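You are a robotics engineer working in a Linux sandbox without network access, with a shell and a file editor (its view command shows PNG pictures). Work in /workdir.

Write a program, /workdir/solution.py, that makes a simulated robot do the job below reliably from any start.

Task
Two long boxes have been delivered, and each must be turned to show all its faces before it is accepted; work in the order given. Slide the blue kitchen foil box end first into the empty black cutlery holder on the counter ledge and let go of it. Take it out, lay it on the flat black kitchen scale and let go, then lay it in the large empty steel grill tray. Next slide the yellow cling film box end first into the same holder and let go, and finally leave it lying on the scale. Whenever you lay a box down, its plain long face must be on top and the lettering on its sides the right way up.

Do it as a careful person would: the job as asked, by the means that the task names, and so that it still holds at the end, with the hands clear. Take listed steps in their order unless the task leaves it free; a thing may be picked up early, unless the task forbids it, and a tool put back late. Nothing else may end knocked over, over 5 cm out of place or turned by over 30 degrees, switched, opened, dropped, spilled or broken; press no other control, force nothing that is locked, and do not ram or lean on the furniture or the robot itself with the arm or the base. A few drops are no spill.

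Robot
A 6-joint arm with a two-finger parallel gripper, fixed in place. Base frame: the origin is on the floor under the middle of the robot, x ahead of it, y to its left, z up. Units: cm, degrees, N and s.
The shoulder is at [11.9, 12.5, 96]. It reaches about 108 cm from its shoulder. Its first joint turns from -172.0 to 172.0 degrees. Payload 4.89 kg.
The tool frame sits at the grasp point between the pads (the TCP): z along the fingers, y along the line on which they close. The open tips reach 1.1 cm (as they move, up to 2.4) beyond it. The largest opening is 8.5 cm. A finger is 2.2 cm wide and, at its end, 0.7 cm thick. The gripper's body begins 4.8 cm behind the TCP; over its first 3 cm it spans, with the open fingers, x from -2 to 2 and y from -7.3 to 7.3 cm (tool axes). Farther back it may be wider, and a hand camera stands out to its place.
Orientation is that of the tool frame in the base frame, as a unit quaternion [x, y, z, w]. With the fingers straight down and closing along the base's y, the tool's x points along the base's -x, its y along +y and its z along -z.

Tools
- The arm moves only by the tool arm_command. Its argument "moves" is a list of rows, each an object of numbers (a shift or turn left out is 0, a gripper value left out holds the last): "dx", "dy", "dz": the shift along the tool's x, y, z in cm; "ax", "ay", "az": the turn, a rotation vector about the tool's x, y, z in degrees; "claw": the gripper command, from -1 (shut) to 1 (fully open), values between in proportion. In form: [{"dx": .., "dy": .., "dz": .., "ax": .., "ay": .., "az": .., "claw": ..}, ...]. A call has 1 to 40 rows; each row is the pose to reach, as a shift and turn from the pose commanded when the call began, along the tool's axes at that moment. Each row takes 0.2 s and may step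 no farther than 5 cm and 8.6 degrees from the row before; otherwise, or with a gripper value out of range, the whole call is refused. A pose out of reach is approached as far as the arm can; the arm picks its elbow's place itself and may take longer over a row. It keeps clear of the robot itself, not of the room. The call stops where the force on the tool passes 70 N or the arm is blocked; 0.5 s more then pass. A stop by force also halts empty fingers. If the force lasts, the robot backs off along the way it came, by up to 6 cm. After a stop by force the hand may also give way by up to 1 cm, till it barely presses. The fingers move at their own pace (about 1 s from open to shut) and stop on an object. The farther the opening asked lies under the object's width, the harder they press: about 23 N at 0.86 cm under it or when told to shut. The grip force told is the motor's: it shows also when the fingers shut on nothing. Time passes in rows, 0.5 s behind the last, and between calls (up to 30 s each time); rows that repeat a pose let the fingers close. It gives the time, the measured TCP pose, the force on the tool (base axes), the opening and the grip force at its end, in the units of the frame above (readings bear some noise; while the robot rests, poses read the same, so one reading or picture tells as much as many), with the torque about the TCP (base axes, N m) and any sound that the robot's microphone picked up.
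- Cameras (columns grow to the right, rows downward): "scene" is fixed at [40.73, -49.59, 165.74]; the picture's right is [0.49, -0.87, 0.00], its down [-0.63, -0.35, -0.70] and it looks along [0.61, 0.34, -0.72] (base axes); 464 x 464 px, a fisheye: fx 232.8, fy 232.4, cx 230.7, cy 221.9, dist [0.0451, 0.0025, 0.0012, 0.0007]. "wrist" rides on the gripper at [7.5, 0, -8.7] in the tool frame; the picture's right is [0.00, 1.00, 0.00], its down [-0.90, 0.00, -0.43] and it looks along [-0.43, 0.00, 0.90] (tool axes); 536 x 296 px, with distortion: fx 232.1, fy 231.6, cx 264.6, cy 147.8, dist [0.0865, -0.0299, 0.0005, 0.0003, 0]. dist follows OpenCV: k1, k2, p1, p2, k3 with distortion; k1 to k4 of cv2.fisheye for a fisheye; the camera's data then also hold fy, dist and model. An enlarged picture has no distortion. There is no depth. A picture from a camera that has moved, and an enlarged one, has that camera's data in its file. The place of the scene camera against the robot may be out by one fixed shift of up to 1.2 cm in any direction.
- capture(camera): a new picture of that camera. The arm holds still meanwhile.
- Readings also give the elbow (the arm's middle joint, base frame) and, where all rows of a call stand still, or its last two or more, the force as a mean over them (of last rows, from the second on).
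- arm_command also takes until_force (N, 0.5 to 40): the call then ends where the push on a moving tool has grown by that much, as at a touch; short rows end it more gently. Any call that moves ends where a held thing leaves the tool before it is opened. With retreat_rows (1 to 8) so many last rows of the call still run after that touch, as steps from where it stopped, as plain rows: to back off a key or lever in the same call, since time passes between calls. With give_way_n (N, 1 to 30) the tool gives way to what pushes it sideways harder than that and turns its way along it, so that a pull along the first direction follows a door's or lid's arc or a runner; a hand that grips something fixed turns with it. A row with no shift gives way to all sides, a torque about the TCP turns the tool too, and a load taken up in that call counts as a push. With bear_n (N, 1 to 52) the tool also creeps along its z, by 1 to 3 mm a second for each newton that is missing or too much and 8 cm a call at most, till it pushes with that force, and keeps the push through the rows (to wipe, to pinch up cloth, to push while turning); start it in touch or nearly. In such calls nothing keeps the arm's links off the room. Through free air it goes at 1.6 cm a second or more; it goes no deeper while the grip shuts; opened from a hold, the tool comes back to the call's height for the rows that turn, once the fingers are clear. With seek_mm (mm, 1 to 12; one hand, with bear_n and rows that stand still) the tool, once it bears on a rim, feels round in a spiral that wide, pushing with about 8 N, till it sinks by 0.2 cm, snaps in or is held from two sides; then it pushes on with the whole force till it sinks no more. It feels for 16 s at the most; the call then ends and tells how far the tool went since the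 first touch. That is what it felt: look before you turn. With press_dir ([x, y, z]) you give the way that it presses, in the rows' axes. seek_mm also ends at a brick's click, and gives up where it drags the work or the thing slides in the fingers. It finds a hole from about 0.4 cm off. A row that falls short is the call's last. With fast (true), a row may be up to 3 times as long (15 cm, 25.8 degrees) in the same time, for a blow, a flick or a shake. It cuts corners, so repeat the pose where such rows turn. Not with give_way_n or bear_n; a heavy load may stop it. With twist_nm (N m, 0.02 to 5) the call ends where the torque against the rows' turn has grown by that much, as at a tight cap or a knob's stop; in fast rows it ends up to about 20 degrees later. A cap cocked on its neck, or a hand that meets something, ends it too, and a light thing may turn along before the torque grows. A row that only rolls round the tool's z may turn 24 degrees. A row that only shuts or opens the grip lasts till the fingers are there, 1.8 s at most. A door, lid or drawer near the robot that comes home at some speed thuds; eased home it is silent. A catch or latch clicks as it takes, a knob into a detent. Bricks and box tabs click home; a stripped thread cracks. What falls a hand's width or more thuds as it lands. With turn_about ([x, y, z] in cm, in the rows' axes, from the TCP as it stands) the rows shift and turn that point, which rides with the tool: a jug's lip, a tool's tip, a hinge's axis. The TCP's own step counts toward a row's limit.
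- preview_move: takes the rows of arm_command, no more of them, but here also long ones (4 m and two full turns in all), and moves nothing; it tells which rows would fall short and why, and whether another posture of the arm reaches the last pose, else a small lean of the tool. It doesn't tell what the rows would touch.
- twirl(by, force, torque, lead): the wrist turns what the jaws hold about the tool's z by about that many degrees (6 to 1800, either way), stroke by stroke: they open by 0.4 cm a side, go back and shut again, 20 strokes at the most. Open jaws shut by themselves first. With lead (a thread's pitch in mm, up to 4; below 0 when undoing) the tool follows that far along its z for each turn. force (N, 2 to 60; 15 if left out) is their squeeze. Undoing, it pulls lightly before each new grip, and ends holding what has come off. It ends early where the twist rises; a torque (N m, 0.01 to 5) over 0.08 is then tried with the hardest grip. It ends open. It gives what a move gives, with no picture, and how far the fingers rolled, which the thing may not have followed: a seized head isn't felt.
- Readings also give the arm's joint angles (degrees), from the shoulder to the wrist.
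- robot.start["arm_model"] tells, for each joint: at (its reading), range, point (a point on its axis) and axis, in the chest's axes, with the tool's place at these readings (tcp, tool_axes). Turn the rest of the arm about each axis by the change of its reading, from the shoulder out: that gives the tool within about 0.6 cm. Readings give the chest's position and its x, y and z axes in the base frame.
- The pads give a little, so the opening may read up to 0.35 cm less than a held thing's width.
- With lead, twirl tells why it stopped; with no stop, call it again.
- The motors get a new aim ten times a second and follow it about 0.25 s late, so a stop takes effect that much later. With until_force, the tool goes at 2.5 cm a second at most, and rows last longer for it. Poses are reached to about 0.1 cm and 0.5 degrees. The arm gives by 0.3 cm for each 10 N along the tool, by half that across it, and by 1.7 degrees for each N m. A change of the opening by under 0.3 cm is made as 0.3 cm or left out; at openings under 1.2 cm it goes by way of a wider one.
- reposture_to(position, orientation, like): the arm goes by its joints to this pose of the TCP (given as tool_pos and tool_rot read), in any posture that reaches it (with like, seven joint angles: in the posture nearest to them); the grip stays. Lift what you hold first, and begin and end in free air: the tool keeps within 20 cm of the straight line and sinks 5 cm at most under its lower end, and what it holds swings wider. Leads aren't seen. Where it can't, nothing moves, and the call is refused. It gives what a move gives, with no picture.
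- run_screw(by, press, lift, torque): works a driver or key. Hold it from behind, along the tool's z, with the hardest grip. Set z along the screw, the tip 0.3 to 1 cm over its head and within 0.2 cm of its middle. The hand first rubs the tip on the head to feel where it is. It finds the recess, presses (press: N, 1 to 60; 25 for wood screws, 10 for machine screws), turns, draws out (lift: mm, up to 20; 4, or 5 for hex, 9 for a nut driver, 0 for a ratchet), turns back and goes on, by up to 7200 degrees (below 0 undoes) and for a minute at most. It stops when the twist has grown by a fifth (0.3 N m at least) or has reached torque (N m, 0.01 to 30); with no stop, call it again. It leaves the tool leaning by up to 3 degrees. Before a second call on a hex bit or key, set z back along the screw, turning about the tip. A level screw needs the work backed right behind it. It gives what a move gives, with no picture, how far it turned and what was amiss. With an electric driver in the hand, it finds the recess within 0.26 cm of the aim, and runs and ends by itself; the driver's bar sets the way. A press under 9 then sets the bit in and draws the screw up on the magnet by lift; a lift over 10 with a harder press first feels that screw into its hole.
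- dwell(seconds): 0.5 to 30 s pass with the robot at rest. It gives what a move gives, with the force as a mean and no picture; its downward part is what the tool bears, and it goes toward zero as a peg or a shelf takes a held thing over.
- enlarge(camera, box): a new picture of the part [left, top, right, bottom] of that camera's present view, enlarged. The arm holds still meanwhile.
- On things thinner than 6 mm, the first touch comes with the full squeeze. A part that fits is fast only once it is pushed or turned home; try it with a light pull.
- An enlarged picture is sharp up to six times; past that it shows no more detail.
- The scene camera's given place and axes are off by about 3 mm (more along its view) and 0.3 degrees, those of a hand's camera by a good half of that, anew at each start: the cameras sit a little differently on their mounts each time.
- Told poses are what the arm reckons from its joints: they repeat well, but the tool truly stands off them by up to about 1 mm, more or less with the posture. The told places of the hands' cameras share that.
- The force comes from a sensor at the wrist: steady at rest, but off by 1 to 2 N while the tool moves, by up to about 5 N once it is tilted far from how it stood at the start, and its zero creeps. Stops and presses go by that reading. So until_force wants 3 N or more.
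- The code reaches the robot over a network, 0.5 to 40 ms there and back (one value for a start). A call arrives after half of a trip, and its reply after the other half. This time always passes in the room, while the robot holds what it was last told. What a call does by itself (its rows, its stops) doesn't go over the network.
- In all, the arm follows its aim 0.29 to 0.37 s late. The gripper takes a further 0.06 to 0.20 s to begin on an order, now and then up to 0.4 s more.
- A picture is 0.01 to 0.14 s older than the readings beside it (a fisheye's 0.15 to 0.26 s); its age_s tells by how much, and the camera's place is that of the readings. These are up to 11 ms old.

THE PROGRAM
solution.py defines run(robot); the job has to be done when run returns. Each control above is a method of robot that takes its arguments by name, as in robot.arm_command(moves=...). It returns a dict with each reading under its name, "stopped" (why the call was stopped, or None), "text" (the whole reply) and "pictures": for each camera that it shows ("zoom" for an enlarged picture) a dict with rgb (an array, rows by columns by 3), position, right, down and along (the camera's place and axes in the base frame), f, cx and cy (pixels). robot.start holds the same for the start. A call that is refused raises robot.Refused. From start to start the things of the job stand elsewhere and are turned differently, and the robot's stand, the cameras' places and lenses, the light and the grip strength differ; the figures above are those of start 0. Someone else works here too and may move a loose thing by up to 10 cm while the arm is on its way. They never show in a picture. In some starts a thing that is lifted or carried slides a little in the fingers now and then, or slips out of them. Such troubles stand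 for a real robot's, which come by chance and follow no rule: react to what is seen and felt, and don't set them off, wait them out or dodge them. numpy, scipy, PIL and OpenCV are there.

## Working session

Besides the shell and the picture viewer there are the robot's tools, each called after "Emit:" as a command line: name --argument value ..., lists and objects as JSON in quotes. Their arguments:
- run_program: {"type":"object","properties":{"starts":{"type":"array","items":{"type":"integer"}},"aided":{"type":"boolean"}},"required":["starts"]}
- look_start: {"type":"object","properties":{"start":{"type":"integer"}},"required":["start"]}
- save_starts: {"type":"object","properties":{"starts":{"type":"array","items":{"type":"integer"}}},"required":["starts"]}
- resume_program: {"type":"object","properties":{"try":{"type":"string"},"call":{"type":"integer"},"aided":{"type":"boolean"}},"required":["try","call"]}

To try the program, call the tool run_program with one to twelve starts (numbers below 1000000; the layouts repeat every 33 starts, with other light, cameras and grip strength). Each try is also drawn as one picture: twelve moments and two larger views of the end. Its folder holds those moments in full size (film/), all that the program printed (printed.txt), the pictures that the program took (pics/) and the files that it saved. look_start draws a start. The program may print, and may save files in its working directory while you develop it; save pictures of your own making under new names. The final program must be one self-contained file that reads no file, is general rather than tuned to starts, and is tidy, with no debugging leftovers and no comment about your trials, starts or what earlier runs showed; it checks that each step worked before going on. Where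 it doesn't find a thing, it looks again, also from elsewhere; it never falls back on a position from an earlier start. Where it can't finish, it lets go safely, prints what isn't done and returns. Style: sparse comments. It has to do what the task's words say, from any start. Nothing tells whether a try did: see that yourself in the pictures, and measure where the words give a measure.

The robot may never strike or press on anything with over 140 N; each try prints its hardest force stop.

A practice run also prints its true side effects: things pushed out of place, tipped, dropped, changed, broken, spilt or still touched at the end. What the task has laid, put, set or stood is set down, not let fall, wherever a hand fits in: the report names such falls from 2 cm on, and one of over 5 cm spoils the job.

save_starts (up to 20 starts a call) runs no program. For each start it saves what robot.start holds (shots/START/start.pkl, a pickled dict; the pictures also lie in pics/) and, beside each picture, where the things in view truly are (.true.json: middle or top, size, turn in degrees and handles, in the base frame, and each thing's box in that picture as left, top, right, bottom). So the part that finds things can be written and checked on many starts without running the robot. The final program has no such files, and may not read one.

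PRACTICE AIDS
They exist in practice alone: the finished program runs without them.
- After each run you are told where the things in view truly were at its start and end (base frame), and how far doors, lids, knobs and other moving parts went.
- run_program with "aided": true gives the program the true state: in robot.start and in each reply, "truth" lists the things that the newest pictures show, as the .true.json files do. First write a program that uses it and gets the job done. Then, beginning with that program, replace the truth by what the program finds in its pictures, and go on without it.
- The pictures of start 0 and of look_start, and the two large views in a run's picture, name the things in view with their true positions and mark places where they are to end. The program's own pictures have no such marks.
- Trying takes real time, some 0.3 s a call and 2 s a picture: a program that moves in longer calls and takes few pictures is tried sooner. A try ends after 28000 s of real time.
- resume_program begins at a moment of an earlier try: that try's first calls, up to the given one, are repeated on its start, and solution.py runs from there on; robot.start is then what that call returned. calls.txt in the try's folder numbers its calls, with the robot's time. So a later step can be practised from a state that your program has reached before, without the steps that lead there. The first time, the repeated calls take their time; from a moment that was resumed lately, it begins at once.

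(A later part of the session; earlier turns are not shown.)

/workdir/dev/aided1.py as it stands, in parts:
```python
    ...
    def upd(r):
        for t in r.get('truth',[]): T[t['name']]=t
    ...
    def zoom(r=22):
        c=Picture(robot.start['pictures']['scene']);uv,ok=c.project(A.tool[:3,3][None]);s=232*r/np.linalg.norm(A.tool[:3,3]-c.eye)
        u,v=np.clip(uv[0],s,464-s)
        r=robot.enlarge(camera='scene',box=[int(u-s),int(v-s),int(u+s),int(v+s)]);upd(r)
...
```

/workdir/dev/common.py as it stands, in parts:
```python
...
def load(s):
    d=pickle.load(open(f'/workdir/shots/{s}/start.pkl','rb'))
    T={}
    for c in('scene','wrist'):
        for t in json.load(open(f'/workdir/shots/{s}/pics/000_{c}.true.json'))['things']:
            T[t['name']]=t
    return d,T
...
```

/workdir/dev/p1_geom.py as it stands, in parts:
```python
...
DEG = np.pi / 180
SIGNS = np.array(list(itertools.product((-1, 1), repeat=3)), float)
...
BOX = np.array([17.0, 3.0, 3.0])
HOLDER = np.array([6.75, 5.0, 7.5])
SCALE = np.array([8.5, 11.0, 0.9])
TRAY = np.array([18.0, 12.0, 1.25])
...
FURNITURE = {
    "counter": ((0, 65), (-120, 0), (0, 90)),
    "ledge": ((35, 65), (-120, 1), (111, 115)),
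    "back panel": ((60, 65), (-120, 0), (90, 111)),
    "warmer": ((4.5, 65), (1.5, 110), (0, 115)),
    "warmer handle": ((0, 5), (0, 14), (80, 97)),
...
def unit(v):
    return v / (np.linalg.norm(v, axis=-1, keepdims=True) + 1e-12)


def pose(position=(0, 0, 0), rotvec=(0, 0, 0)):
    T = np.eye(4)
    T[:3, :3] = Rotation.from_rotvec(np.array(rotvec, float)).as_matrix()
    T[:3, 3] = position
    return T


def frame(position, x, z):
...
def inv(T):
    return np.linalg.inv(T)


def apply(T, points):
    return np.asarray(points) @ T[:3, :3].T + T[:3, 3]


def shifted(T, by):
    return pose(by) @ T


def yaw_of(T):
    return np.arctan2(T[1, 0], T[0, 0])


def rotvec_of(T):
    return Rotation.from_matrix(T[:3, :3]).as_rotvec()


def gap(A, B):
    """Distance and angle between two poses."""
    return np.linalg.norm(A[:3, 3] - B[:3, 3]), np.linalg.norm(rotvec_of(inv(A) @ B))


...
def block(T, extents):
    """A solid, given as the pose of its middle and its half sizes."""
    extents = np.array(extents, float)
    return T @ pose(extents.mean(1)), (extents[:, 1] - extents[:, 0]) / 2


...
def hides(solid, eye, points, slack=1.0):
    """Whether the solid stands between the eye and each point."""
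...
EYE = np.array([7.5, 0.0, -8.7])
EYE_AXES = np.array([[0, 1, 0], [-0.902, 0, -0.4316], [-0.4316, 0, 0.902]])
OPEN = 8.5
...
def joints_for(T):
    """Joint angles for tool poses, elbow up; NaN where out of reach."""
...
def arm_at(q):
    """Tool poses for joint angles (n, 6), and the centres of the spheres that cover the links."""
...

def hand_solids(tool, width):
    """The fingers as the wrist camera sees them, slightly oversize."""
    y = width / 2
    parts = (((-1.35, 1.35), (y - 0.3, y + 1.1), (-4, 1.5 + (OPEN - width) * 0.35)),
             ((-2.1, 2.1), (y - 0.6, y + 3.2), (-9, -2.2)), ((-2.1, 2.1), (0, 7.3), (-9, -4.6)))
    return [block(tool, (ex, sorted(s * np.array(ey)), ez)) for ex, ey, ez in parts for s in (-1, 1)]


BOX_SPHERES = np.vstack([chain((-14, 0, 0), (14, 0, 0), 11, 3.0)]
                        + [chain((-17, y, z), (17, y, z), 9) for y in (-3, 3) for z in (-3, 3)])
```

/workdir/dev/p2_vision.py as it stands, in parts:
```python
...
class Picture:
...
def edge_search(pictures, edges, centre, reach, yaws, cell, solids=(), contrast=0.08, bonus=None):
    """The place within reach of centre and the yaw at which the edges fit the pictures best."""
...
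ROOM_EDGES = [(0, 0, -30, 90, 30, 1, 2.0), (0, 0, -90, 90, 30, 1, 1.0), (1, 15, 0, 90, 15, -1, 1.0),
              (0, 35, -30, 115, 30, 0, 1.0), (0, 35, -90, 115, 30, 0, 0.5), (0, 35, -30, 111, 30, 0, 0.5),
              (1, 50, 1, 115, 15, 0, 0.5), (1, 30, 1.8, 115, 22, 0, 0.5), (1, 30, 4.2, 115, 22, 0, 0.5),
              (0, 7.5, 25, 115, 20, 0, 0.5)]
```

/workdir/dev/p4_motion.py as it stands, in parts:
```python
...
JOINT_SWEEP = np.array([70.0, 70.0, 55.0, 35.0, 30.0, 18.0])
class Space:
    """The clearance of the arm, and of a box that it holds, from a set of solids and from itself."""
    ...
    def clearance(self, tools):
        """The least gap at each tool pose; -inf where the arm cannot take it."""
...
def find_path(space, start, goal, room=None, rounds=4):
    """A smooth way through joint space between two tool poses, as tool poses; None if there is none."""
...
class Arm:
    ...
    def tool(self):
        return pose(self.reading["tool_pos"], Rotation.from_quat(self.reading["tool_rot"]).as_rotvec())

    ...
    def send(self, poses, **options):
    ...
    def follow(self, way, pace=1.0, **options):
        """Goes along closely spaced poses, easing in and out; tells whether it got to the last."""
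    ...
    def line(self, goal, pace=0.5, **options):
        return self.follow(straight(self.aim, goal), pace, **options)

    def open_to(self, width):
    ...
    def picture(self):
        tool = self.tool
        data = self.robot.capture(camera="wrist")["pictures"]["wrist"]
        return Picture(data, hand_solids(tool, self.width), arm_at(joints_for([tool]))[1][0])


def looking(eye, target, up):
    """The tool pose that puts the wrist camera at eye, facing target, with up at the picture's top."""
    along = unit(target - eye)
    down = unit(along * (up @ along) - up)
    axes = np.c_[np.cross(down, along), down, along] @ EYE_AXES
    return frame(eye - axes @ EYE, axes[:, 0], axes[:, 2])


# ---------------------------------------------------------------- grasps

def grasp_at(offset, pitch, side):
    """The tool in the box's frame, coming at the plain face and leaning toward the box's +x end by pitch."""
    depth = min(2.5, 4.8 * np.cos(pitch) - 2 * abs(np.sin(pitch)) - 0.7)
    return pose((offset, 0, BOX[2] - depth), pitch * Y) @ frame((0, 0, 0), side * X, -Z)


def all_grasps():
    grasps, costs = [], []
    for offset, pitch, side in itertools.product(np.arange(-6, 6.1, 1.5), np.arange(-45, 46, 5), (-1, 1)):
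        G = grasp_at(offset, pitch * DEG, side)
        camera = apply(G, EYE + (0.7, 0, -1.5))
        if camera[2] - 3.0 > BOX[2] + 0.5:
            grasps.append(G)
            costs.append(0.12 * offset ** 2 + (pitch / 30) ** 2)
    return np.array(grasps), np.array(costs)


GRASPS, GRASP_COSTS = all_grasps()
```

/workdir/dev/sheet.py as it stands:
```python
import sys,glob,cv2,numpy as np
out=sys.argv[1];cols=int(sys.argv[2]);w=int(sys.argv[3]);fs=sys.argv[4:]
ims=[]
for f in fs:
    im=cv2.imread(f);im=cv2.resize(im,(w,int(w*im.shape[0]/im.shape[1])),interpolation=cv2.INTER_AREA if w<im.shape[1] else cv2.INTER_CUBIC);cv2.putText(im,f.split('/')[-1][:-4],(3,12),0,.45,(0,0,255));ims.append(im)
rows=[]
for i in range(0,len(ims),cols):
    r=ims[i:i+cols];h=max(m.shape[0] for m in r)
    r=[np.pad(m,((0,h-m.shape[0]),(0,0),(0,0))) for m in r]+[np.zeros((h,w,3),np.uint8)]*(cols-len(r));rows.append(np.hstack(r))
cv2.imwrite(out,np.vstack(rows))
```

View /workdir/dev/a.png

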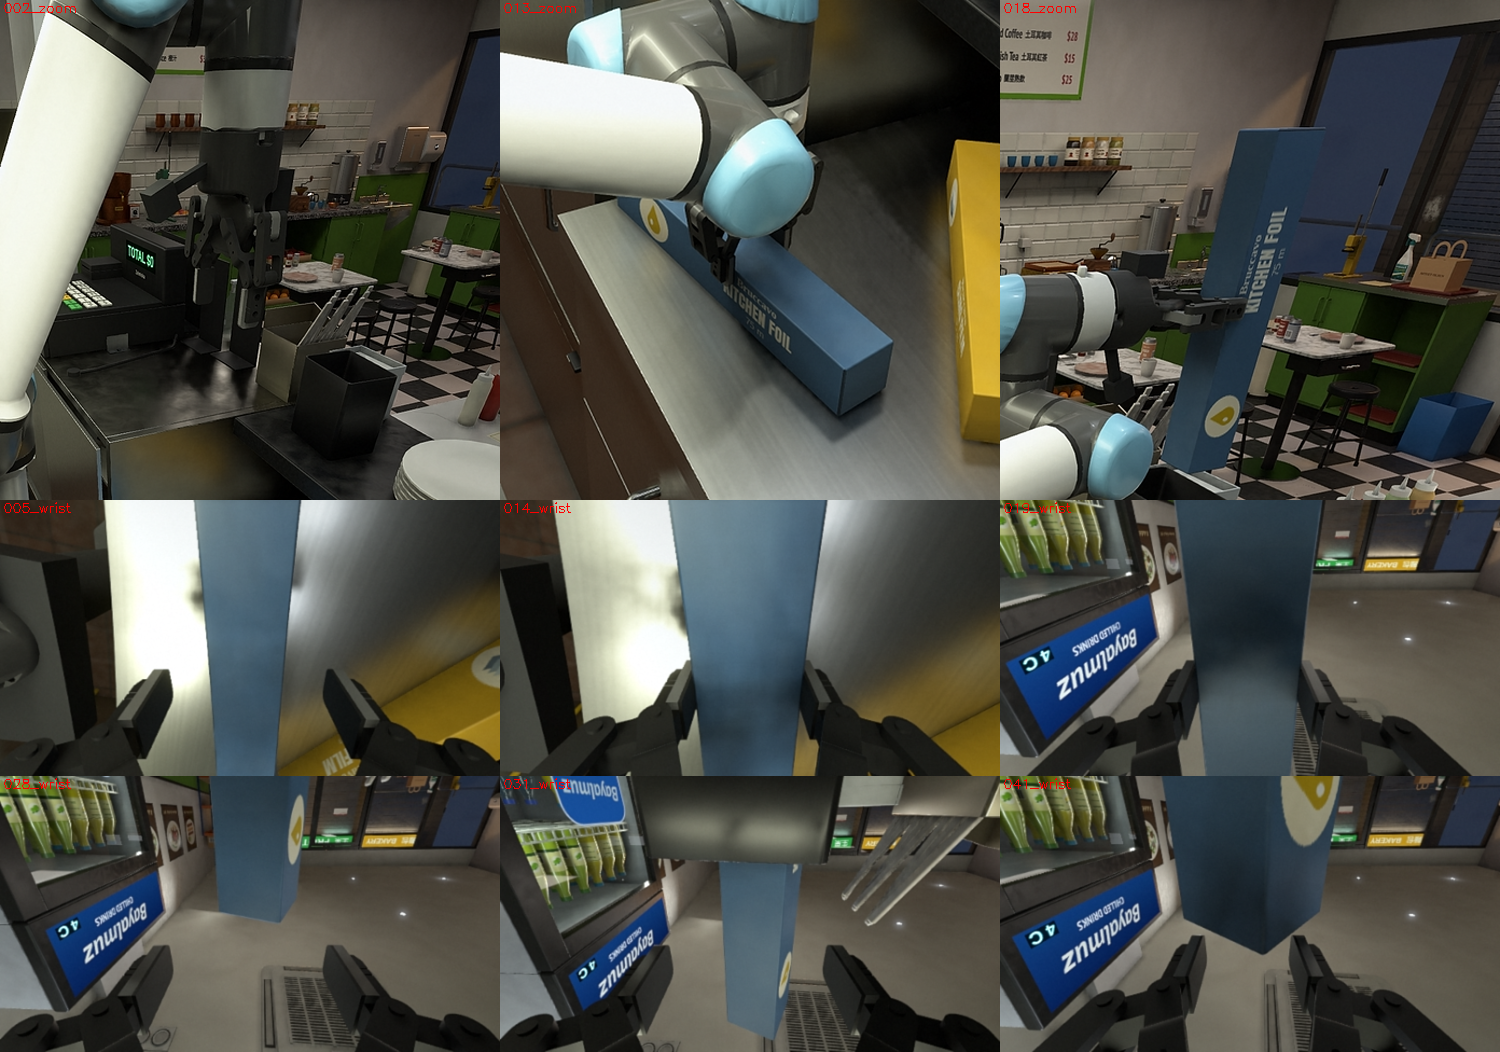

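```bash
cd /workdir/dev; python3 - <<'E'
s=open('aided1.py').read()
s=s[:s.index("    zoom()\n    goalsH")]
s+='''
    for off,sq in ((0,5.0),(0,0),(3,5.0),(6,5.0),(0,5.0)):
        upd(robot.capture(camera='wrist'));B=P('kitchen foil box')
        sp=Space(sol);Gs=[grasp_at(e*off,0,c) for e in(-1,1) for c in(-1,1)]
        G=Gs[np.argmax(np.minimum(sp.clearance(B@np.array(Gs)),1.4)-abs(joints_for(B@np.array(Gs))[:,5])*.01)]
        pre=B@G@pose((0,0,-8))
        w=find_path(Space(sol+[(B,BOX)]),A.aim,pre,F);A.follow(w)
        A.line(B@G);f0=np.array(A.reading['ft_force']);A.open_to(sq);z0=A.tool[2,3];out=[]
        for dz in (1,3,6):
            A.line(shifted(B@G,Z*dz));A.send([A.aim]*2);upd(robot.capture(camera='wrist'));t=T['kitchen foil box']
            out.append((round(float(A.tool[2,3]-z0-t['centre'][2]+93),1),t['tilt'],round(float(A.reading['ft_force'][2]-f0[2]),1)))
        print(off,sq,out,A.width,A.reading['grip_force'])
        A.line(shifted(B@G,-Z*.5),until_force=4);A.open_to(8.5);A.line(pre)
'''
open('aided2.py','w').write(s)
E
cat p1_geom.py p2_vision.py p4_motion.py aided2.py > ../solution.py
```

```text
(no output)
```

Emit:
run_program --starts '[22,8,21]' --aided true

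```text
start 22: the program ran to its end; ended at 127 s after 91 calls; force stops 0; side effects: none; picture: runs/008_start22/film.png
truly, at the start (base frame, cm): kitchen foil box middle [42.5, 15.8, 93.0], turned -79.0 degrees; cutlery holder middle [77.3, 17.7, 122.5], turned 85.0 degrees; kitchen scale pan top [45.7, -28.1, 91.8], turned 179.0 degrees; grill tray middle [48.1, -66.8, 91.2], turned 19.0 degrees; cling film box middle [63.2, 5.2, 93.0], turned -124.0 degrees
truly, at the end (base frame, cm): kitchen foil box middle [42.7, 15.9, 93.0], turned -79.0 degrees; cutlery holder middle [77.3, 17.7, 122.5], turned 85.0 degrees; kitchen scale pan top [45.7, -28.1, 91.8], turned 179.0 degrees; grill tray middle [48.1, -66.8, 91.2], turned 19.0 degrees; cling film box middle [63.2, 5.2, 93.0], turned -124.0 degrees; top wrapping bench drawer middle [45.1, 3.0, 70.8], slid to 0.0 (shut 0.0, open 35.2); kitchen scale middle [45.8, -26.3, 90.9], turned 179.0 degrees
truly, parts that move: top wrapping bench drawer slides from 0 (shut) to 352 (open) mm: 0 at the start, 0 to 0 on the way, 0 at the end; kitchen scale tare button slides from 0 (shut) to 2 (open) mm: -0 at the start, -0 to -0 on the way, -0 at the end; right pizza warmer door slides from 0 (shut) to 350 (open) mm: 0 at the start, 0 to 0 on the way, 0 at the end
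0 5.0 [(-0.0, 0, -5.0), (-0.1, 0, -4.5), (0.0, 1, -5.0)] 5.68 33.3
0 0 [(0.0, 0, -6.0), (0.0, 1, -6.1), (0.0, 0, -6.9)] 5.57 35.6
3 5.0 [(-0.0, 0, -4.5), (0.0, 0, -5.2), (0.0, 0, -5.1)] 5.52 36.4
6 5.0 [(-0.0, 0, -5.5), (0.0, 0, -5.4), (0.0, 0, -5.2)] 5.47 37.3
0 5.0 [(-0.0, 0, -4.3), (0.0, 0, -4.6), (-0.0, 1, -5.1)] 5.47 37.1

start 8: the program ran to its end; ended at 125 s after 91 calls; force stops 0; side effects: none; picture: runs/008_start8/film.png
truly, at the start (base frame, cm): kitchen foil box middle [40.9, 16.8, 93.0], turned 100.0 degrees; cutlery holder middle [79.4, 25.3, 122.5], turned -64.0 degrees; kitchen scale pan top [48.0, -20.5, 91.8], turned -178.0 degrees; grill tray middle [54.2, -61.3, 91.2], turned 159.0 degrees; cling film box middle [55.9, 15.1, 93.0], turned -91.0 degrees
truly, at the end (base frame, cm): kitchen foil box middle [41.0, 16.7, 93.0], turned 100.0 degrees; cutlery holder middle [79.4, 25.3, 122.5], turned -64.0 degrees; grill tray middle [54.2, -61.3, 91.2], turned 159.0 degrees; cling film box middle [55.9, 15.1, 93.0], turned -91.0 degrees; top wrapping bench drawer middle [49.2, 7.4, 70.8], slid to 0.0 (shut 0.0, open 35.2); kitchen scale middle [47.9, -18.7, 90.9], turned -178.0 degrees
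truly, parts that move: kitchen scale tare button slides from 0 (shut) to 2 (open) mm: -0 at the start, -0 to -0 on the way, -0 at the end; top wrapping bench drawer slides from 0 (shut) to 352 (open) mm: 0 at the start, 0 to 0 on the way, 0 at the end
0 5.0 [(-0.0, 0, -5.7), (0.0, 0, -5.6), (0.0, 0, -5.3)] 5.84 32.8
0 0 [(0.1, 0, -5.4), (0.0, 0, -5.2), (0.0, 0, -5.5)] 5.84 32.6
3 5.0 [(0.0, 0, -5.7), (-0.0, 1, -5.9), (0.0, 0, -5.7)] 5.84 27.2
6 5.0 [(-0.0, 0, -5.1), (0.0, 0, -5.4), (-0.0, 0, -5.5)] 5.84 27.7
0 5.0 [(0.0, 1, -5.5), (0.0, 0, -5.2), (-0.0, 0, -5.5)] 5.84 27.0

start 21: the program ran to its end; ended at 129 s after 91 calls; force stops 1, the hardest at 78 N; side effects: foil box broken; picture: runs/008_start21/film.png
truly, at the start (base frame, cm): kitchen foil box middle [40.3, 8.0, 93.0], turned 91.0 degrees; cutlery holder middle [77.9, 4.9, 122.5], turned 70.0 degrees; kitchen scale pan top [45.3, -30.8, 91.8], turned 174.0 degrees; grill tray middle [38.4, -64.6, 91.2], turned -77.0 degrees; cling film box middle [64.7, -0.4, 93.0], turned -80.0 degrees
truly, at the end (base frame, cm): kitchen foil box middle [39.6, 2.5, 93.0], turned 91.0 degrees; cutlery holder middle [77.9, 4.9, 122.5], turned 70.0 degrees; kitchen scale pan top [45.3, -30.8, 91.8], turned 174.0 degrees; grill tray middle [38.4, -64.6, 91.2], turned -77.0 degrees; cling film box middle [64.7, -0.4, 93.0], turned -80.0 degrees; top wrapping bench drawer middle [46.6, -6.9, 70.8], slid to 0.0 (shut 0.0, open 35.2); kitchen scale middle [45.5, -29.0, 90.9], turned 174.0 degrees
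truly, parts that move: kitchen scale tare button slides from 0 (shut) to 2 (open) mm: -0 at the start, -0 to -0 on the way, -0 at the end; top wrapping bench drawer slides from 0 (shut) to 352 (open) mm: 0 at the start, 0 to 0 on the way, 0 at the end; right pizza warmer door slides from 0 (shut) to 350 (open) mm: 0 at the start, 0 to 0 on the way, 0 at the end
0 5.0 [(-1.9, 0, -1.5), (-0.2, 0, -2.4), (2.7, 0, -5.2)] 5.08 0.0
0 0 [(0.0, 0, -5.1), (0.1, 0, -5.8), (0.1, 0, -6.2)] 5.28 30.1
3 5.0 [(-0.0, 0, -4.5), (0.0, 0, -4.7), (-0.1, 1, -5.4)] 5.32 13.8
6 5.0 [(0.3, 2, -4.7), (0.9, 7, -4.7), (1.3, 11, -5.7)] 5.35 12.2
0 5.0 [(0.0, 0, -5.9), (-0.0, 0, -5.1), (0.0, 1, -5.1)] 5.32 13.1
```

```bash
cd /workdir; R=runs/008_start21; head -22 $R/calls.txt | cut -c1-200; python3 dev/sheet.py dev/a.png 3 450 $(ls $R/pics/*wrist.png | sed -n 3,8p) $(ls $R/film/*.png | head -3)
```

```text
1 0.0 s capture
2 3.9 s capture
3 8.1 s arm_command
4 10.2 s arm_command
5 16.6 s arm_command
6 17.7 s arm_command
7 19.7 s arm_command
8 20.7 s arm_command
9 20.7 s capture
10 22.2 s arm_command
11 23.2 s arm_command
12 23.2 s capture
13 24.9 s arm_command
14 26.0 s arm_command
15 26.0 s capture
16 27.5 s arm_command
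17 29.8 s arm_command
18 30.9 s arm_command
19 32.5 s arm_command
20 32.5 s capture
21 34.2 s arm_command
22 36.3 s arm_command
```

View /workdir/dev/a.png

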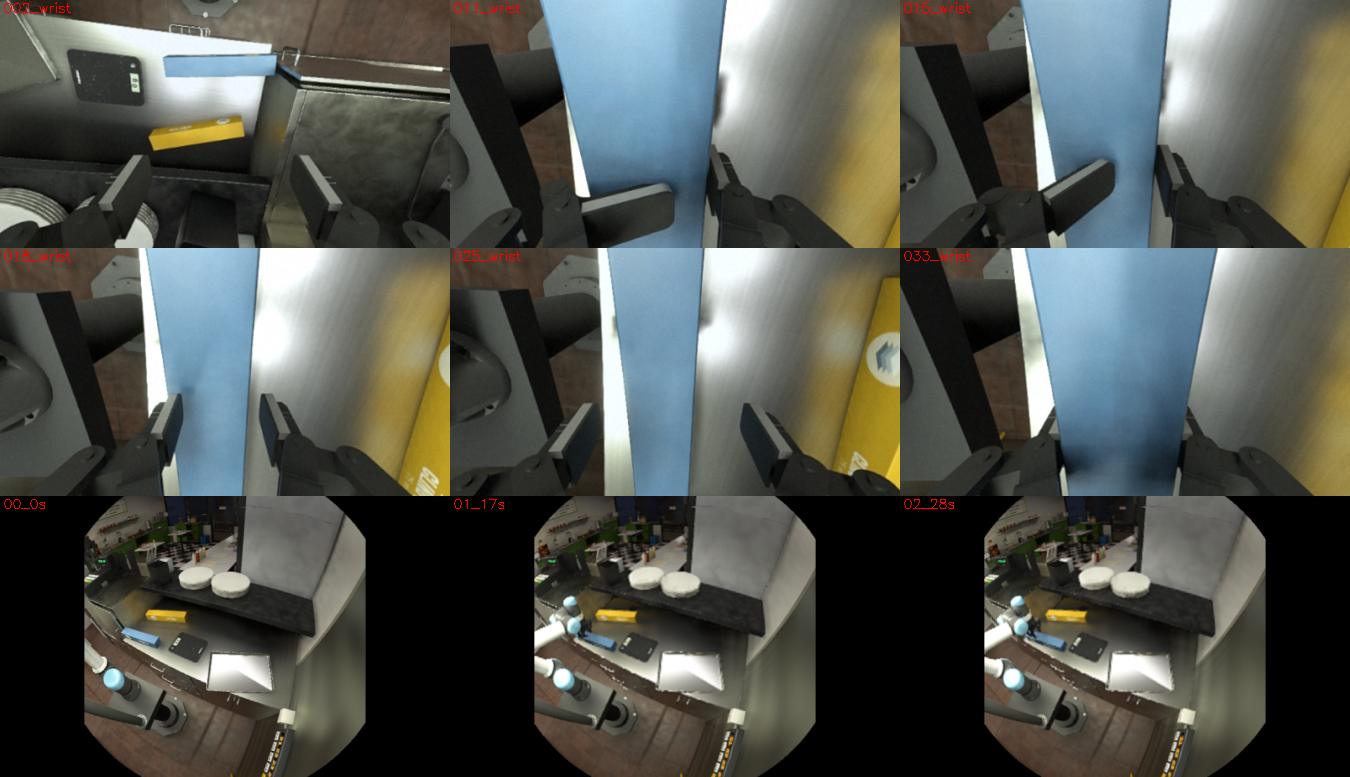

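```bash
cd /workdir/dev; python3 - <<'E'
s=open('aided1.py').read()
s=s[:s.index("    zoom()\n    goalsH")]
s+='''
    for nm,off,sq in (('kitchen foil box',0,5.9),('kitchen foil box',3,5.8),('kitchen foil box',4.5,5.7),('kitchen foil box',4.5,5.55),('kitchen foil box',4.5,5.4),('cling film box',4.5,5.8),('cling film box',4.5,5.6)):
        sol=fur+[(H,HOLDER),(P('cling film box' if nm[0]=='k' else 'kitchen foil box'),BOX)]
        for _ in range(2):
            upd(robot.capture(camera='wrist'));B=P(nm)
            sp=Space(sol);Gs=[grasp_at(e*off,0,c) for e in(-1,1) for c in(-1,1)]
            G=Gs[np.argmax(np.minimum(sp.clearance(B@np.array(Gs)),1.4)-abs(joints_for(B@np.array(Gs))[:,5])*.01)]
            pre=B@G@pose((0,0,-8))
            if gap(pre,A.aim)[0]>.3: w=find_path(Space(sol+[(B,BOX)]),A.aim,pre,F);A.follow(w)
        A.line(B@G,until_force=6);f0=np.array(A.reading['ft_force']);A.open_to(sq);z0=A.tool[2,3];out=[(A.width,A.reading['grip_force'])]
        for dz in (3,6):
            A.line(shifted(B@G,Z*dz));A.send([A.aim]*2);upd(robot.capture(camera='wrist'));t=T[nm]
            out.append((round(float(A.tool[2,3]-z0-t['centre'][2]+93),1),t['tilt'],round(float(A.reading['ft_force'][2]-f0[2]),1)))
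        print(nm[0],off,sq,out,A.width,A.reading['grip_force'])
        A.line(shifted(B@G,-Z*.5),until_force=4);A.open_to(8.5);A.line(pre)
'''
open('aided2.py','w').write(s)
E
cat p1_geom.py p2_vision.py p4_motion.py aided2.py > ../solution.py
```

```text
(no output)
```

Emit:
run_program --starts '[18,32]' --aided true

```text
start 18: the program crashed; ended at 112 s after 80 calls; force stops 0; side effects: none; picture: runs/009_start18/film.png
truly, at the start (base frame, cm): kitchen foil box middle [35.5, 12.5, 93.0], turned 87.0 degrees; cutlery holder middle [69.1, 19.9, 122.5], turned 40.0 degrees; kitchen scale pan top [38.0, -23.3, 91.8], turned -179.0 degrees; grill tray middle [57.2, -61.3, 91.2], turned -173.0 degrees; cling film box middle [52.7, 10.3, 93.0], turned -126.0 degrees
truly, at the end (base frame, cm): kitchen foil box middle [35.3, 12.7, 93.0], turned 87.0 degrees; cutlery holder middle [69.1, 19.9, 122.5], turned 40.0 degrees; kitchen scale pan top [38.0, -23.3, 91.8], turned -179.0 degrees; grill tray middle [57.2, -61.3, 91.2], turned -173.0 degrees; cling film box middle [52.7, 10.3, 93.0], turned -126.0 degrees; top wrapping bench drawer middle [42.5, 4.6, 70.8], slid to 0.0 (shut 0.0, open 35.2); kitchen scale middle [37.9, -21.5, 90.9], turned -179.0 degrees
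truly, parts that move: kitchen scale tare button slides from 0 (shut) to 2 (open) mm: -0 at the start, -0 to -0 on the way, -0 at the end; top wrapping bench drawer slides from 0 (shut) to 352 (open) mm: 0 at the start, 0 to 0 on the way, 0 at the end; right pizza warmer door slides from 0 (shut) to 350 (open) mm: 0 at the start, 0 to 0 on the way, 0 at the end
k 0 5.9 [(6.01, 1.9), (3.0, 0, -1.5), (6.0, 0, -1.7)] 5.9 0.1
k 3 5.8 [(5.98, 4.4), (0.6, 8, -4.5), (1.2, 17, -5.1)] 5.98 4.3
k 4.5 5.7 [(5.98, 7.4), (0.7, 8, -5.0), (1.5, 16, -4.8)] 5.98 7.3
k 4.5 5.55 [(5.9, 13.3), (0.6, 8, -5.0), (1.1, 13, -6.1)] 5.9 14.2
k 4.5 5.4 [(5.87, 20.6), (-0.0, 0, -6.1), (0.0, 0, -5.8)] 5.83 19.4
Traceback (most recent call last):
  File "solution.py", line 545, in run
    if gap(pre,A.aim)[0]>.3: w=find_path(Space(sol+[(B,BOX)]),A.aim,pre,F);A.follow(w)
                                                                           ~~~~~~~~^^^
  File "solution.py", line 452, in follow
    way = [self.aim, *way]
          ^^^^^^^^^^^^^^^^
TypeError: Value after * must be an iterable, not NoneType

start 32: the program crashed; ended at 115 s after 82 calls; force stops 0; side effects: none; picture: runs/009_start32/film.png
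truly, at the start (base frame, cm): kitchen foil box middle [36.4, -4.3, 93.0], turned -86.0 degrees; cutlery holder middle [76.8, 11.3, 122.5], turned -109.0 degrees; kitchen scale pan top [46.2, -39.5, 91.8], turned 179.0 degrees; grill tray middle [51.1, -71.9, 91.2], turned 29.0 degrees; cling film box middle [55.6, -4.2, 93.0], turned 97.0 degrees
truly, at the end (base frame, cm): kitchen foil box middle [36.6, -5.5, 93.0], turned -86.0 degrees; cutlery holder middle [76.8, 11.3, 122.5], turned -109.0 degrees; kitchen scale pan top [46.2, -39.5, 91.8], turned 179.0 degrees; grill tray middle [51.1, -71.9, 91.2], turned 29.0 degrees; cling film box middle [55.6, -4.2, 93.0], turned 97.0 degrees; kitchen scale tare button middle [41.0, -29.0, 91.9], slid to -0.0 (shut 0.0, open 0.2); kitchen scale middle [46.3, -37.7, 90.9], turned 179.0 degrees
truly, parts that move: kitchen scale tare button slides from 0 (shut) to 2 (open) mm: -0 at the start, -0 to -0 on the way, -0 at the end; top wrapping bench drawer slides from 0 (shut) to 352 (open) mm: 0 at the start, 0 to 0 on the way, 0 at the end
k 0 5.9 [(6.0, 1.8), (2.9, 0, -2.0), (6.0, 0, -0.3)] 5.93 0.1
k 3 5.8 [(5.97, 5.1), (0.6, 8, -4.4), (1.2, 17, -4.7)] 5.97 5.0
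k 4.5 5.7 [(5.93, 7.9), (0.7, 8, -4.7), (6.0, 0, -0.6)] 5.68 0.1
k 4.5 5.55 [(5.87, 15.9), (0.6, 8, -5.3), (1.2, 14, -5.1)] 5.87 16.0
k 4.5 5.4 [(5.79, 21.7), (0.0, 0, -6.4), (0.0, 0, -6.0)] 5.79 20.6
Traceback (most recent call last):
  File "solution.py", line 545, in run
    if gap(pre,A.aim)[0]>.3: w=find_path(Space(sol+[(B,BOX)]),A.aim,pre,F);A.follow(w)
                                                                           ~~~~~~~~^^^
  File "solution.py", line 452, in follow
    way = [self.aim, *way]
          ^^^^^^^^^^^^^^^^
TypeError: Value after * must be an iterable, not NoneType
```

```bash
cd /workdir/dev; cat > t3.py <<'E'
import time,pickle
exec(open('p1_geom.py').read()+open('p2_vision.py').read()+open('p4_motion.py').read())
from common import load
d,T=load(18);F=pickle.load(open('rooms.pkl','rb'))[18]
P=lambda n:pose(T[n].get('centre',T[n].get('top')),T[n]['yaw']*DEG*Z)
fur=[block(F,e) for e in FURNITURE.values()]
sol=fur+[(P('cutlery holder'),HOLDER),(P('kitchen foil box'),BOX)]
B=P('cling film box');sp=Space(sol);Gs=np.array([grasp_at(e*4.5,0,c) for e in(-1,1) for c in(-1,1)])
print(sp.clearance(B@Gs),(joints_for(B@Gs)/DEG).round())
B=P('kitchen foil box');print((joints_for(B@Gs)/DEG).round())
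E
python3 t3.py
```

```text
[1.55 1.55 1.55 1.55] [[  1.   8. 113. 121.  90. 127.]
 [  1.   8. 113. 121.  90. -53.]
 [ -9.  -1. 123. 122.  90. 117.]
 [ -9.  -1. 123. 122.  90. -63.]]
[[-11. -25. 141. 115.  90. -98.]
 [-11. -25. 141. 115.  90.  82.]
 [  7. -18. 136. 119.  90. -80.]
 [  7. -18. 136. 119.  90. 100.]]
```

```bash
cd /workdir/dev; cat >> t3.py <<'E'
Y_=P('cling film box');sp=Space(sol+[(Y_,BOX)])
for a in Gs:
  for b in Gs[[1,3]]:
    t=time.time();A=B@a@pose((0,0,-8));C=Y_@b@pose((0,0,-8));w=find_path(sp,A,C,F);print(sp.clearance([A,C]),None if w is None else len(w),round(time.time()-t,2))
E
python3 t3.py | tail -8; tail -3 ../runs/009_start18/calls.txt; grep -n "sol=fur" aided2.py
```

```text
[3.8884682  1.14853003] 53 0.07
[3.8884682 3.8884682] 37 0.05
[3.8884682  1.14853003] 67 0.07
[3.8884682 3.8884682] 58 0.07
[3.8884682  1.14853003] 41 0.07
[3.8884682 3.8884682] 32 0.05
[3.8884682  1.14853003] 63 0.08
[3.8884682 3.8884682] 61 0.06
78 110.1 s arm_command
79 112.3 s arm_command
80 112.3 s capture
22:    sol=fur+[(H,HOLDER),(Yb,BOX),(S@pose((0,-1.8,-.9)),SCALE),(R,TRAY)]
25:        sol=fur+[(H,HOLDER),(P('cling film box' if nm[0]=='k' else 'kitchen foil box'),BOX)]
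```

```bash
cd /workdir/dev; python3 - <<'E'
s=open('p1_geom.py').read()
old=s[s.index("def hand_solids"):s.index("BOX_SPHERES")]
new='''def hand_solids(tool, width):
    """The fingers as the wrist camera sees them, slightly oversize."""
    y = width / 2
    parts = (((-1.3, 1.3), (y - 0.25, y + 0.95), (-3.2, 1.35 + (OPEN - width) * 0.3)),
             ((-1.6, 1.6), (y + 0.1, y + 2.6), (-6, -2.7)), ((-2.0, 2.0), (3.0, 7.3), (-9, -4.6)))
    return [block(tool, (ex, sorted(s * np.array(ey)), ez)) for ex, ey, ez in parts for s in (-1, 1)]


'''
s=s.replace(old,new)
open('p1_geom.py','w').write(s)
s=open('p4_motion.py').read()
old=s[s.index("def looking"):s.index("# ---------------------------------------------------------------- grasps")]
new='''def looking(eye, target, up):
    """The tool pose that puts the wrist camera at eye, facing target, with up at the picture's top."""
    along = unit(target - eye)
    down = unit(along * (up @ along) - up)
    axes = np.c_[np.cross(down, along), down, along] @ EYE_AXES
    return frame(eye - axes @ EYE, axes[:, 0], axes[:, 2])


def viewpoints(points, space, screens, now, inward, distances, shun=()):
    """Reachable tool poses that show the points past the hand and the screens, best first."""
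    middle = points.mean(0)
    holding = space.grasp is not None
    sideways = (-30, 30) if holding else (0,)
    aims = [pose(EYE) @ pose(rotvec=EYE_AXES[0] * a * DEG) @ pose(rotvec=EYE_AXES[1] * b * DEG) @ pose(-EYE)
            for a in (-2, -12) for b in sideways]
    tools = []
    for distance, rise, turn in itertools.product(distances, (25, 38, 50, 62, 74, 85), range(-75, 76, 15)):
        ahead = Rotation.from_rotvec(turn * DEG * Z).apply(inward)
        T = looking(middle + distance * (np.sin(rise * DEG) * Z - np.cos(rise * DEG) * ahead), middle, -ahead)
        tools += [T @ aim for aim in aims]
    tools = np.array(tools)
    tools = tools[space.clearance(tools) > 3.5]
    eyes = tools[:, :3, :3] @ EYE + tools[:, :3, 3]
    local = (points - tools[:, None, :3, 3]) @ tools[:, :3, :3]
    x, y, z = np.moveaxis((local - EYE) @ EYE_AXES.T, -1, 0)
    seen = (abs(x) < 1.02 * z) & (abs(y) < 0.57 * z)
    for solid in hand_solids(pose(), 5.8 if holding else OPEN) + ([(inv(space.grasp), BOX + 0.3)] if holding else []):
        seen &= ~hides(solid, EYE, local)
    for solid in screens:
        seen &= ~hides(solid, eyes[:, None], points)
    offsets = eyes - middle
    travel = np.linalg.norm((joints_for(tools) - joints_for(now)) * JOINT_SWEEP, axis=1)
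    cost = -12 * seen.mean(1) + np.linalg.norm(offsets, axis=1) / 25 + travel / 60 - 1.5 * unit(offsets)[:, 2]
    for eye in shun:
        cost += 4 * np.maximum(1 - np.arccos(np.clip(unit(offsets) @ unit(eye - middle), -1, 1)) / (30 * DEG), 0)
    return tools[np.argsort(cost)]


'''
s=s.replace(old,new)
s=s.replace('''        return Picture(data, hand_solids''','''        return Picture(data, hand_solids''')
open('p4_motion.py','w').write(s)
E
cat > collect.py <<'E'

import pickle,time
def run(robot):
    A=Arm(robot);T={};log=[]
    def upd(r):
        for t in r.get('truth',[]): T[t['name']]=t
    upd(robot.start)
    P=lambda n:pose(T[n].get('centre',T[n].get('top')),T[n]['yaw']*DEG*Z)
    def snap(tag):
        r=robot.capture(camera='wrist');upd(r);tool=A.tool
        log.append(dict(tag=tag,pic=r['pictures']['wrist'],tool=tool,width=A.width,truth=dict(T)))
        return Picture(r['pictures']['wrist'],hand_solids(tool,A.width),arm_at(joints_for([tool]))[1][0])
    free=Space([(pose((0,0,45)),np.array([1.,1,1]))])
    p0=A.aim[:3,3]
    if p0[2]<140: A.line(pose((*(p0[:2]*min(1,42/np.hypot(*p0[:2]))),143))@pose(rotvec=rotvec_of(A.aim)),1.0)
    az=np.array([-35,10,55])*DEG
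    if np.arctan2(p0[1],p0[0])>10*DEG: az=az[::-1]
    pics=[]
    for a in az:
        G=pose(rotvec=a*Z)@frame((42,0,145),-X,-Z)
        A.follow(find_path(free,A.aim,G));pics.append(snap('first'))
    _,F,_=edge_search(pics,ROOM_EDGES,(25,15),45,np.arange(-60,61,2)*DEG,1.25,contrast=.15)
    _,F,_=edge_search(pics,ROOM_EDGES,F[:2,3],3,yaw_of(F)+np.arange(-1.5,1.6,.25)*DEG,.4)
    fur=[block(F,e) for e in FURNITURE.values()]
    things={'holder':(P('cutlery holder'),HOLDER),'yellow':(P('cling film box'),BOX),'blue':(P('kitchen foil box'),BOX),'scale':(P('kitchen scale pan')@pose((0,-1.8,-.9)),SCALE),'tray':(P('grill tray'),TRAY)}
    sp=Space(fur+list(things.values()))
    for n,(B,h) in things.items():
        pts=apply(B,np.array([(x,y,1) for x in(-1,0,1) for y in (-1,0,1)])*h)
        if n=='holder': pts=np.vstack([pts,apply(B,SIGNS*h*(1,1,.5))])
        shun=[]
        for k in range(2 if n in('holder','tray') else 1):
            t=time.time()
            for V in viewpoints(pts,sp,fur,A.aim,F[:3,0],(28,36,44,52),shun)[:5]:
                w=find_path(sp,A.aim,V,F)
                if w is not None: break
                print('no path')
            if not A.follow(w): print('stopped',A.reading['text'])
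            shun.append(snap(n).eye)
    pickle.dump(dict(log=log,F=F),open('log.pkl','wb'))
E
cat p1_geom.py p2_vision.py p4_motion.py collect.py > ../solution.py
```

```text
(no output)
```

Emit:
run_program --starts '[0,10,19,27]' --aided true

```text
start 0: the program ran to its end; ended at 36 s after 20 calls; force stops 0; side effects: none; picture: runs/010_start0/film.png
truly, at the start (base frame, cm): kitchen foil box middle [27.8, 41.5, 93.0], turned 134.0 degrees; cutlery holder middle [46.9, 67.0, 122.5], turned 60.0 degrees; kitchen scale pan top [58.4, 21.1, 91.8], turned -136.0 degrees; grill tray middle [81.4, -6.1, 91.2], turned 145.0 degrees; cling film box middle [37.2, 63.0, 93.0], turned 12.0 degrees
truly, at the end (base frame, cm): kitchen foil box middle [27.8, 41.5, 93.0], turned 134.0 degrees; cutlery holder middle [46.9, 67.0, 122.5], turned 60.0 degrees; kitchen scale pan top [58.4, 21.1, 91.8], turned -136.0 degrees; grill tray middle [81.4, -6.1, 91.2], turned 145.0 degrees; cling film box middle [37.2, 63.0, 93.0], turned 12.0 degrees; dinner plate middle [86.5, 36.5, 120.4], turned -16.0 degrees; kitchen scale middle [57.1, 22.4, 90.9], turned -136.0 degrees
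truly, parts that move: kitchen scale tare button slides from 0 (shut) to 2 (open) mm: -0 at the start, -0 to -0 on the way, -0 at the end; top wrapping bench drawer slides from 0 (shut) to 352 (open) mm: 0 at the start, 0 to 0 on the way, 0 at the end

start 10: the program ran to its end; ended at 41 s after 20 calls; force stops 0; side effects: none; picture: runs/010_start10/film.png
truly, at the start (base frame, cm): kitchen foil box middle [35.4, 9.3, 93.0], turned 78.0 degrees; cutlery holder middle [84.2, 9.7, 122.5], turned 92.0 degrees; kitchen scale pan top [46.7, -34.6, 91.8], turned -178.0 degrees; grill tray middle [48.4, -62.8, 91.2], turned -177.0 degrees; cling film box middle [61.1, 6.1, 93.0], turned -179.0 degrees
truly, at the end (base frame, cm): kitchen foil box middle [35.4, 9.3, 93.0], turned 78.0 degrees; cutlery holder middle [84.2, 9.7, 122.5], turned 92.0 degrees; kitchen scale pan top [46.7, -34.6, 91.8], turned -178.0 degrees; grill tray middle [48.4, -62.8, 91.2], turned -177.0 degrees; cling film box middle [61.1, 6.1, 93.0], turned -179.0 degrees; dinner plate middle [83.3, -36.0, 120.4], turned -58.0 degrees
truly, parts that move: top wrapping bench drawer slides from 0 (shut) to 352 (open) mm: 0 at the start, 0 to 0 on the way, 0 at the end; kitchen scale tare button slides from 0 (shut) to 2 (open) mm: -0 at the start, -0 to -0 on the way, -0 at the end

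start 19: the program ran to its end; ended at 36 s after 21 calls; force stops 0; side effects: none; picture: runs/010_start19/film.png
truly, at the start (base frame, cm): kitchen foil box middle [28.8, -28.2, 93.0], turned -128.0 degrees; cutlery holder middle [70.2, -45.1, 122.5], turned -150.0 degrees; kitchen scale pan top [21.1, -57.7, 91.8], turned 135.0 degrees; grill tray middle [0.5, -89.4, 91.2], turned 22.0 degrees; cling film box middle [50.3, -40.1, 93.0], turned -78.0 degrees; right pizza warmer door middle [67.8, 12.4, 85.3], slid to 0.0 (shut 0.0, open 35.0); chicken pizza slice middle [84.3, 0.2, 98.1], turned 45.0 degrees
truly, at the end (base frame, cm): kitchen foil box middle [28.8, -28.2, 93.0], turned -128.0 degrees; cutlery holder middle [70.2, -45.1, 122.5], turned -150.0 degrees; grill tray middle [0.5, -89.4, 91.2], turned 22.0 degrees; cling film box middle [50.3, -40.1, 93.0], turned -78.0 degrees; kitchen scale middle [22.3, -56.4, 90.9], turned 135.0 degrees; dinner plate middle [36.6, -85.3, 115.8], turned -76.0 degrees; dinner plate middle [36.7, -85.2, 116.7], turned 17.0 degrees; dinner plate middle [36.7, -85.2, 117.6], turned -179.0 degrees; dinner plate middle [36.6, -85.2, 119.5], turned -130.0 degrees; dinner plate middle [36.7, -85.2, 118.6], turned 173.0 degrees; dinner plate middle [36.6, -85.3, 120.4], turned -105.0 degrees
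truly, parts that move: right pizza warmer door slides from 0 (shut) to 350 (open) mm: 0 at the start, 0 to 0 on the way, 0 at the end; kitchen scale tare button slides from 0 (shut) to 2 (open) mm: -0 at the start, -0 to -0 on the way, -0 at the end; top wrapping bench drawer slides from 0 (shut) to 352 (open) mm: 0 at the start, 0 to 0 on the way, 0 at the end
stopped clock: 35.6
tool_pos: [-2.13, -74.6, 115.0]
tool_rot: [0.611, 0.778, -0.068, 0.131]
ft_force: [0.4, 0.2, -0.5]
wrist_torque: [-0.04, 0.03, -0.01]
gripper_width: 8.5
grip_force: 0.0
joint angles: [-110.4, 26.3, 0.0, 60.8, 99.4, 78.1, -32.8]
elbow: [0.11, -17.9, 134.11]
out of reach, approached as far as the arm can: row 6 (row 6: the arm would meet the robot's body; short by 1.7 cm and 5.0 degrees)
joints allow a turn about the tool's z of: [200.0, -140.0]
chest position: [-0.01, -0.01, 95.99]
chest axes: [[1.0, -0.0001, 0.0], [0.0001, 1.0, 0.0], [0.0, 0.0, 1.0]]

start 27: the program ran to its end; ended at 36 s after 20 calls; force stops 0; side effects: none; picture: runs/010_start27/film.png
truly, at the start (base frame, cm): kitchen foil box middle [55.8, 11.5, 93.0], turned 126.0 degrees; cutlery holder middle [84.7, 12.7, 122.5], turned 86.0 degrees; kitchen scale pan top [63.6, -29.3, 91.8], turned 179.0 degrees; grill tray middle [65.9, -72.1, 91.2], turned 5.0 degrees; cling film box middle [80.6, 7.0, 93.0], turned 68.0 degrees
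truly, at the end (base frame, cm): kitchen foil box middle [55.8, 11.5, 93.0], turned 126.0 degrees; cutlery holder middle [84.7, 12.7, 122.5], turned 86.0 degrees; grill tray middle [65.9, -72.1, 91.2], turned 5.0 degrees; cling film box middle [80.6, 7.0, 93.0], turned 68.0 degrees; order bar 21 key middle [22.7, -86.8, 93.8], slid to -0.0 (shut 0.0, open 0.3); order bar 22 key middle [17.5, -86.6, 93.8], slid to -0.0 (shut 0.0, open 0.3); order bar 23 key middle [12.3, -86.5, 93.8], slid to -0.0 (shut 0.0, open 0.3)
truly, parts that move: kitchen scale tare button slides from 0 (shut) to 2 (open) mm: -0 at the start, -0 to -0 on the way, -0 at the end; order bar 21 key slides from 0 (shut) to 3 (open) mm: -0 at the start, -0 to -0 on the way, -0 at the end; order bar 22 key slides from 0 (shut) to 3 (open) mm: -0 at the start, -0 to -0 on the way, -0 at the end; order bar 23 key slides from 0 (shut) to 3 (open) mm: -0 at the start, -0 to -0 on the way, -0 at the end
```

```bash
cd /workdir/dev; cat > t4.py <<'E'
from common import *
ims=[]
for s in (2,11,22,7,15,9):
    d,T=load(s);c=d['pictures']['scene'];im=cv2.resize(((c['rgb']/255.)**.7*255).astype(np.uint8),None,fx=1.2,fy=1.2,interpolation=cv2.INTER_CUBIC);ims.append(im)
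Image.fromarray(np.vstack([np.hstack(ims[:3]),np.hstack(ims[3:])])).save('a.png')
E
python3 t4.py
```

```text
(no output)
```

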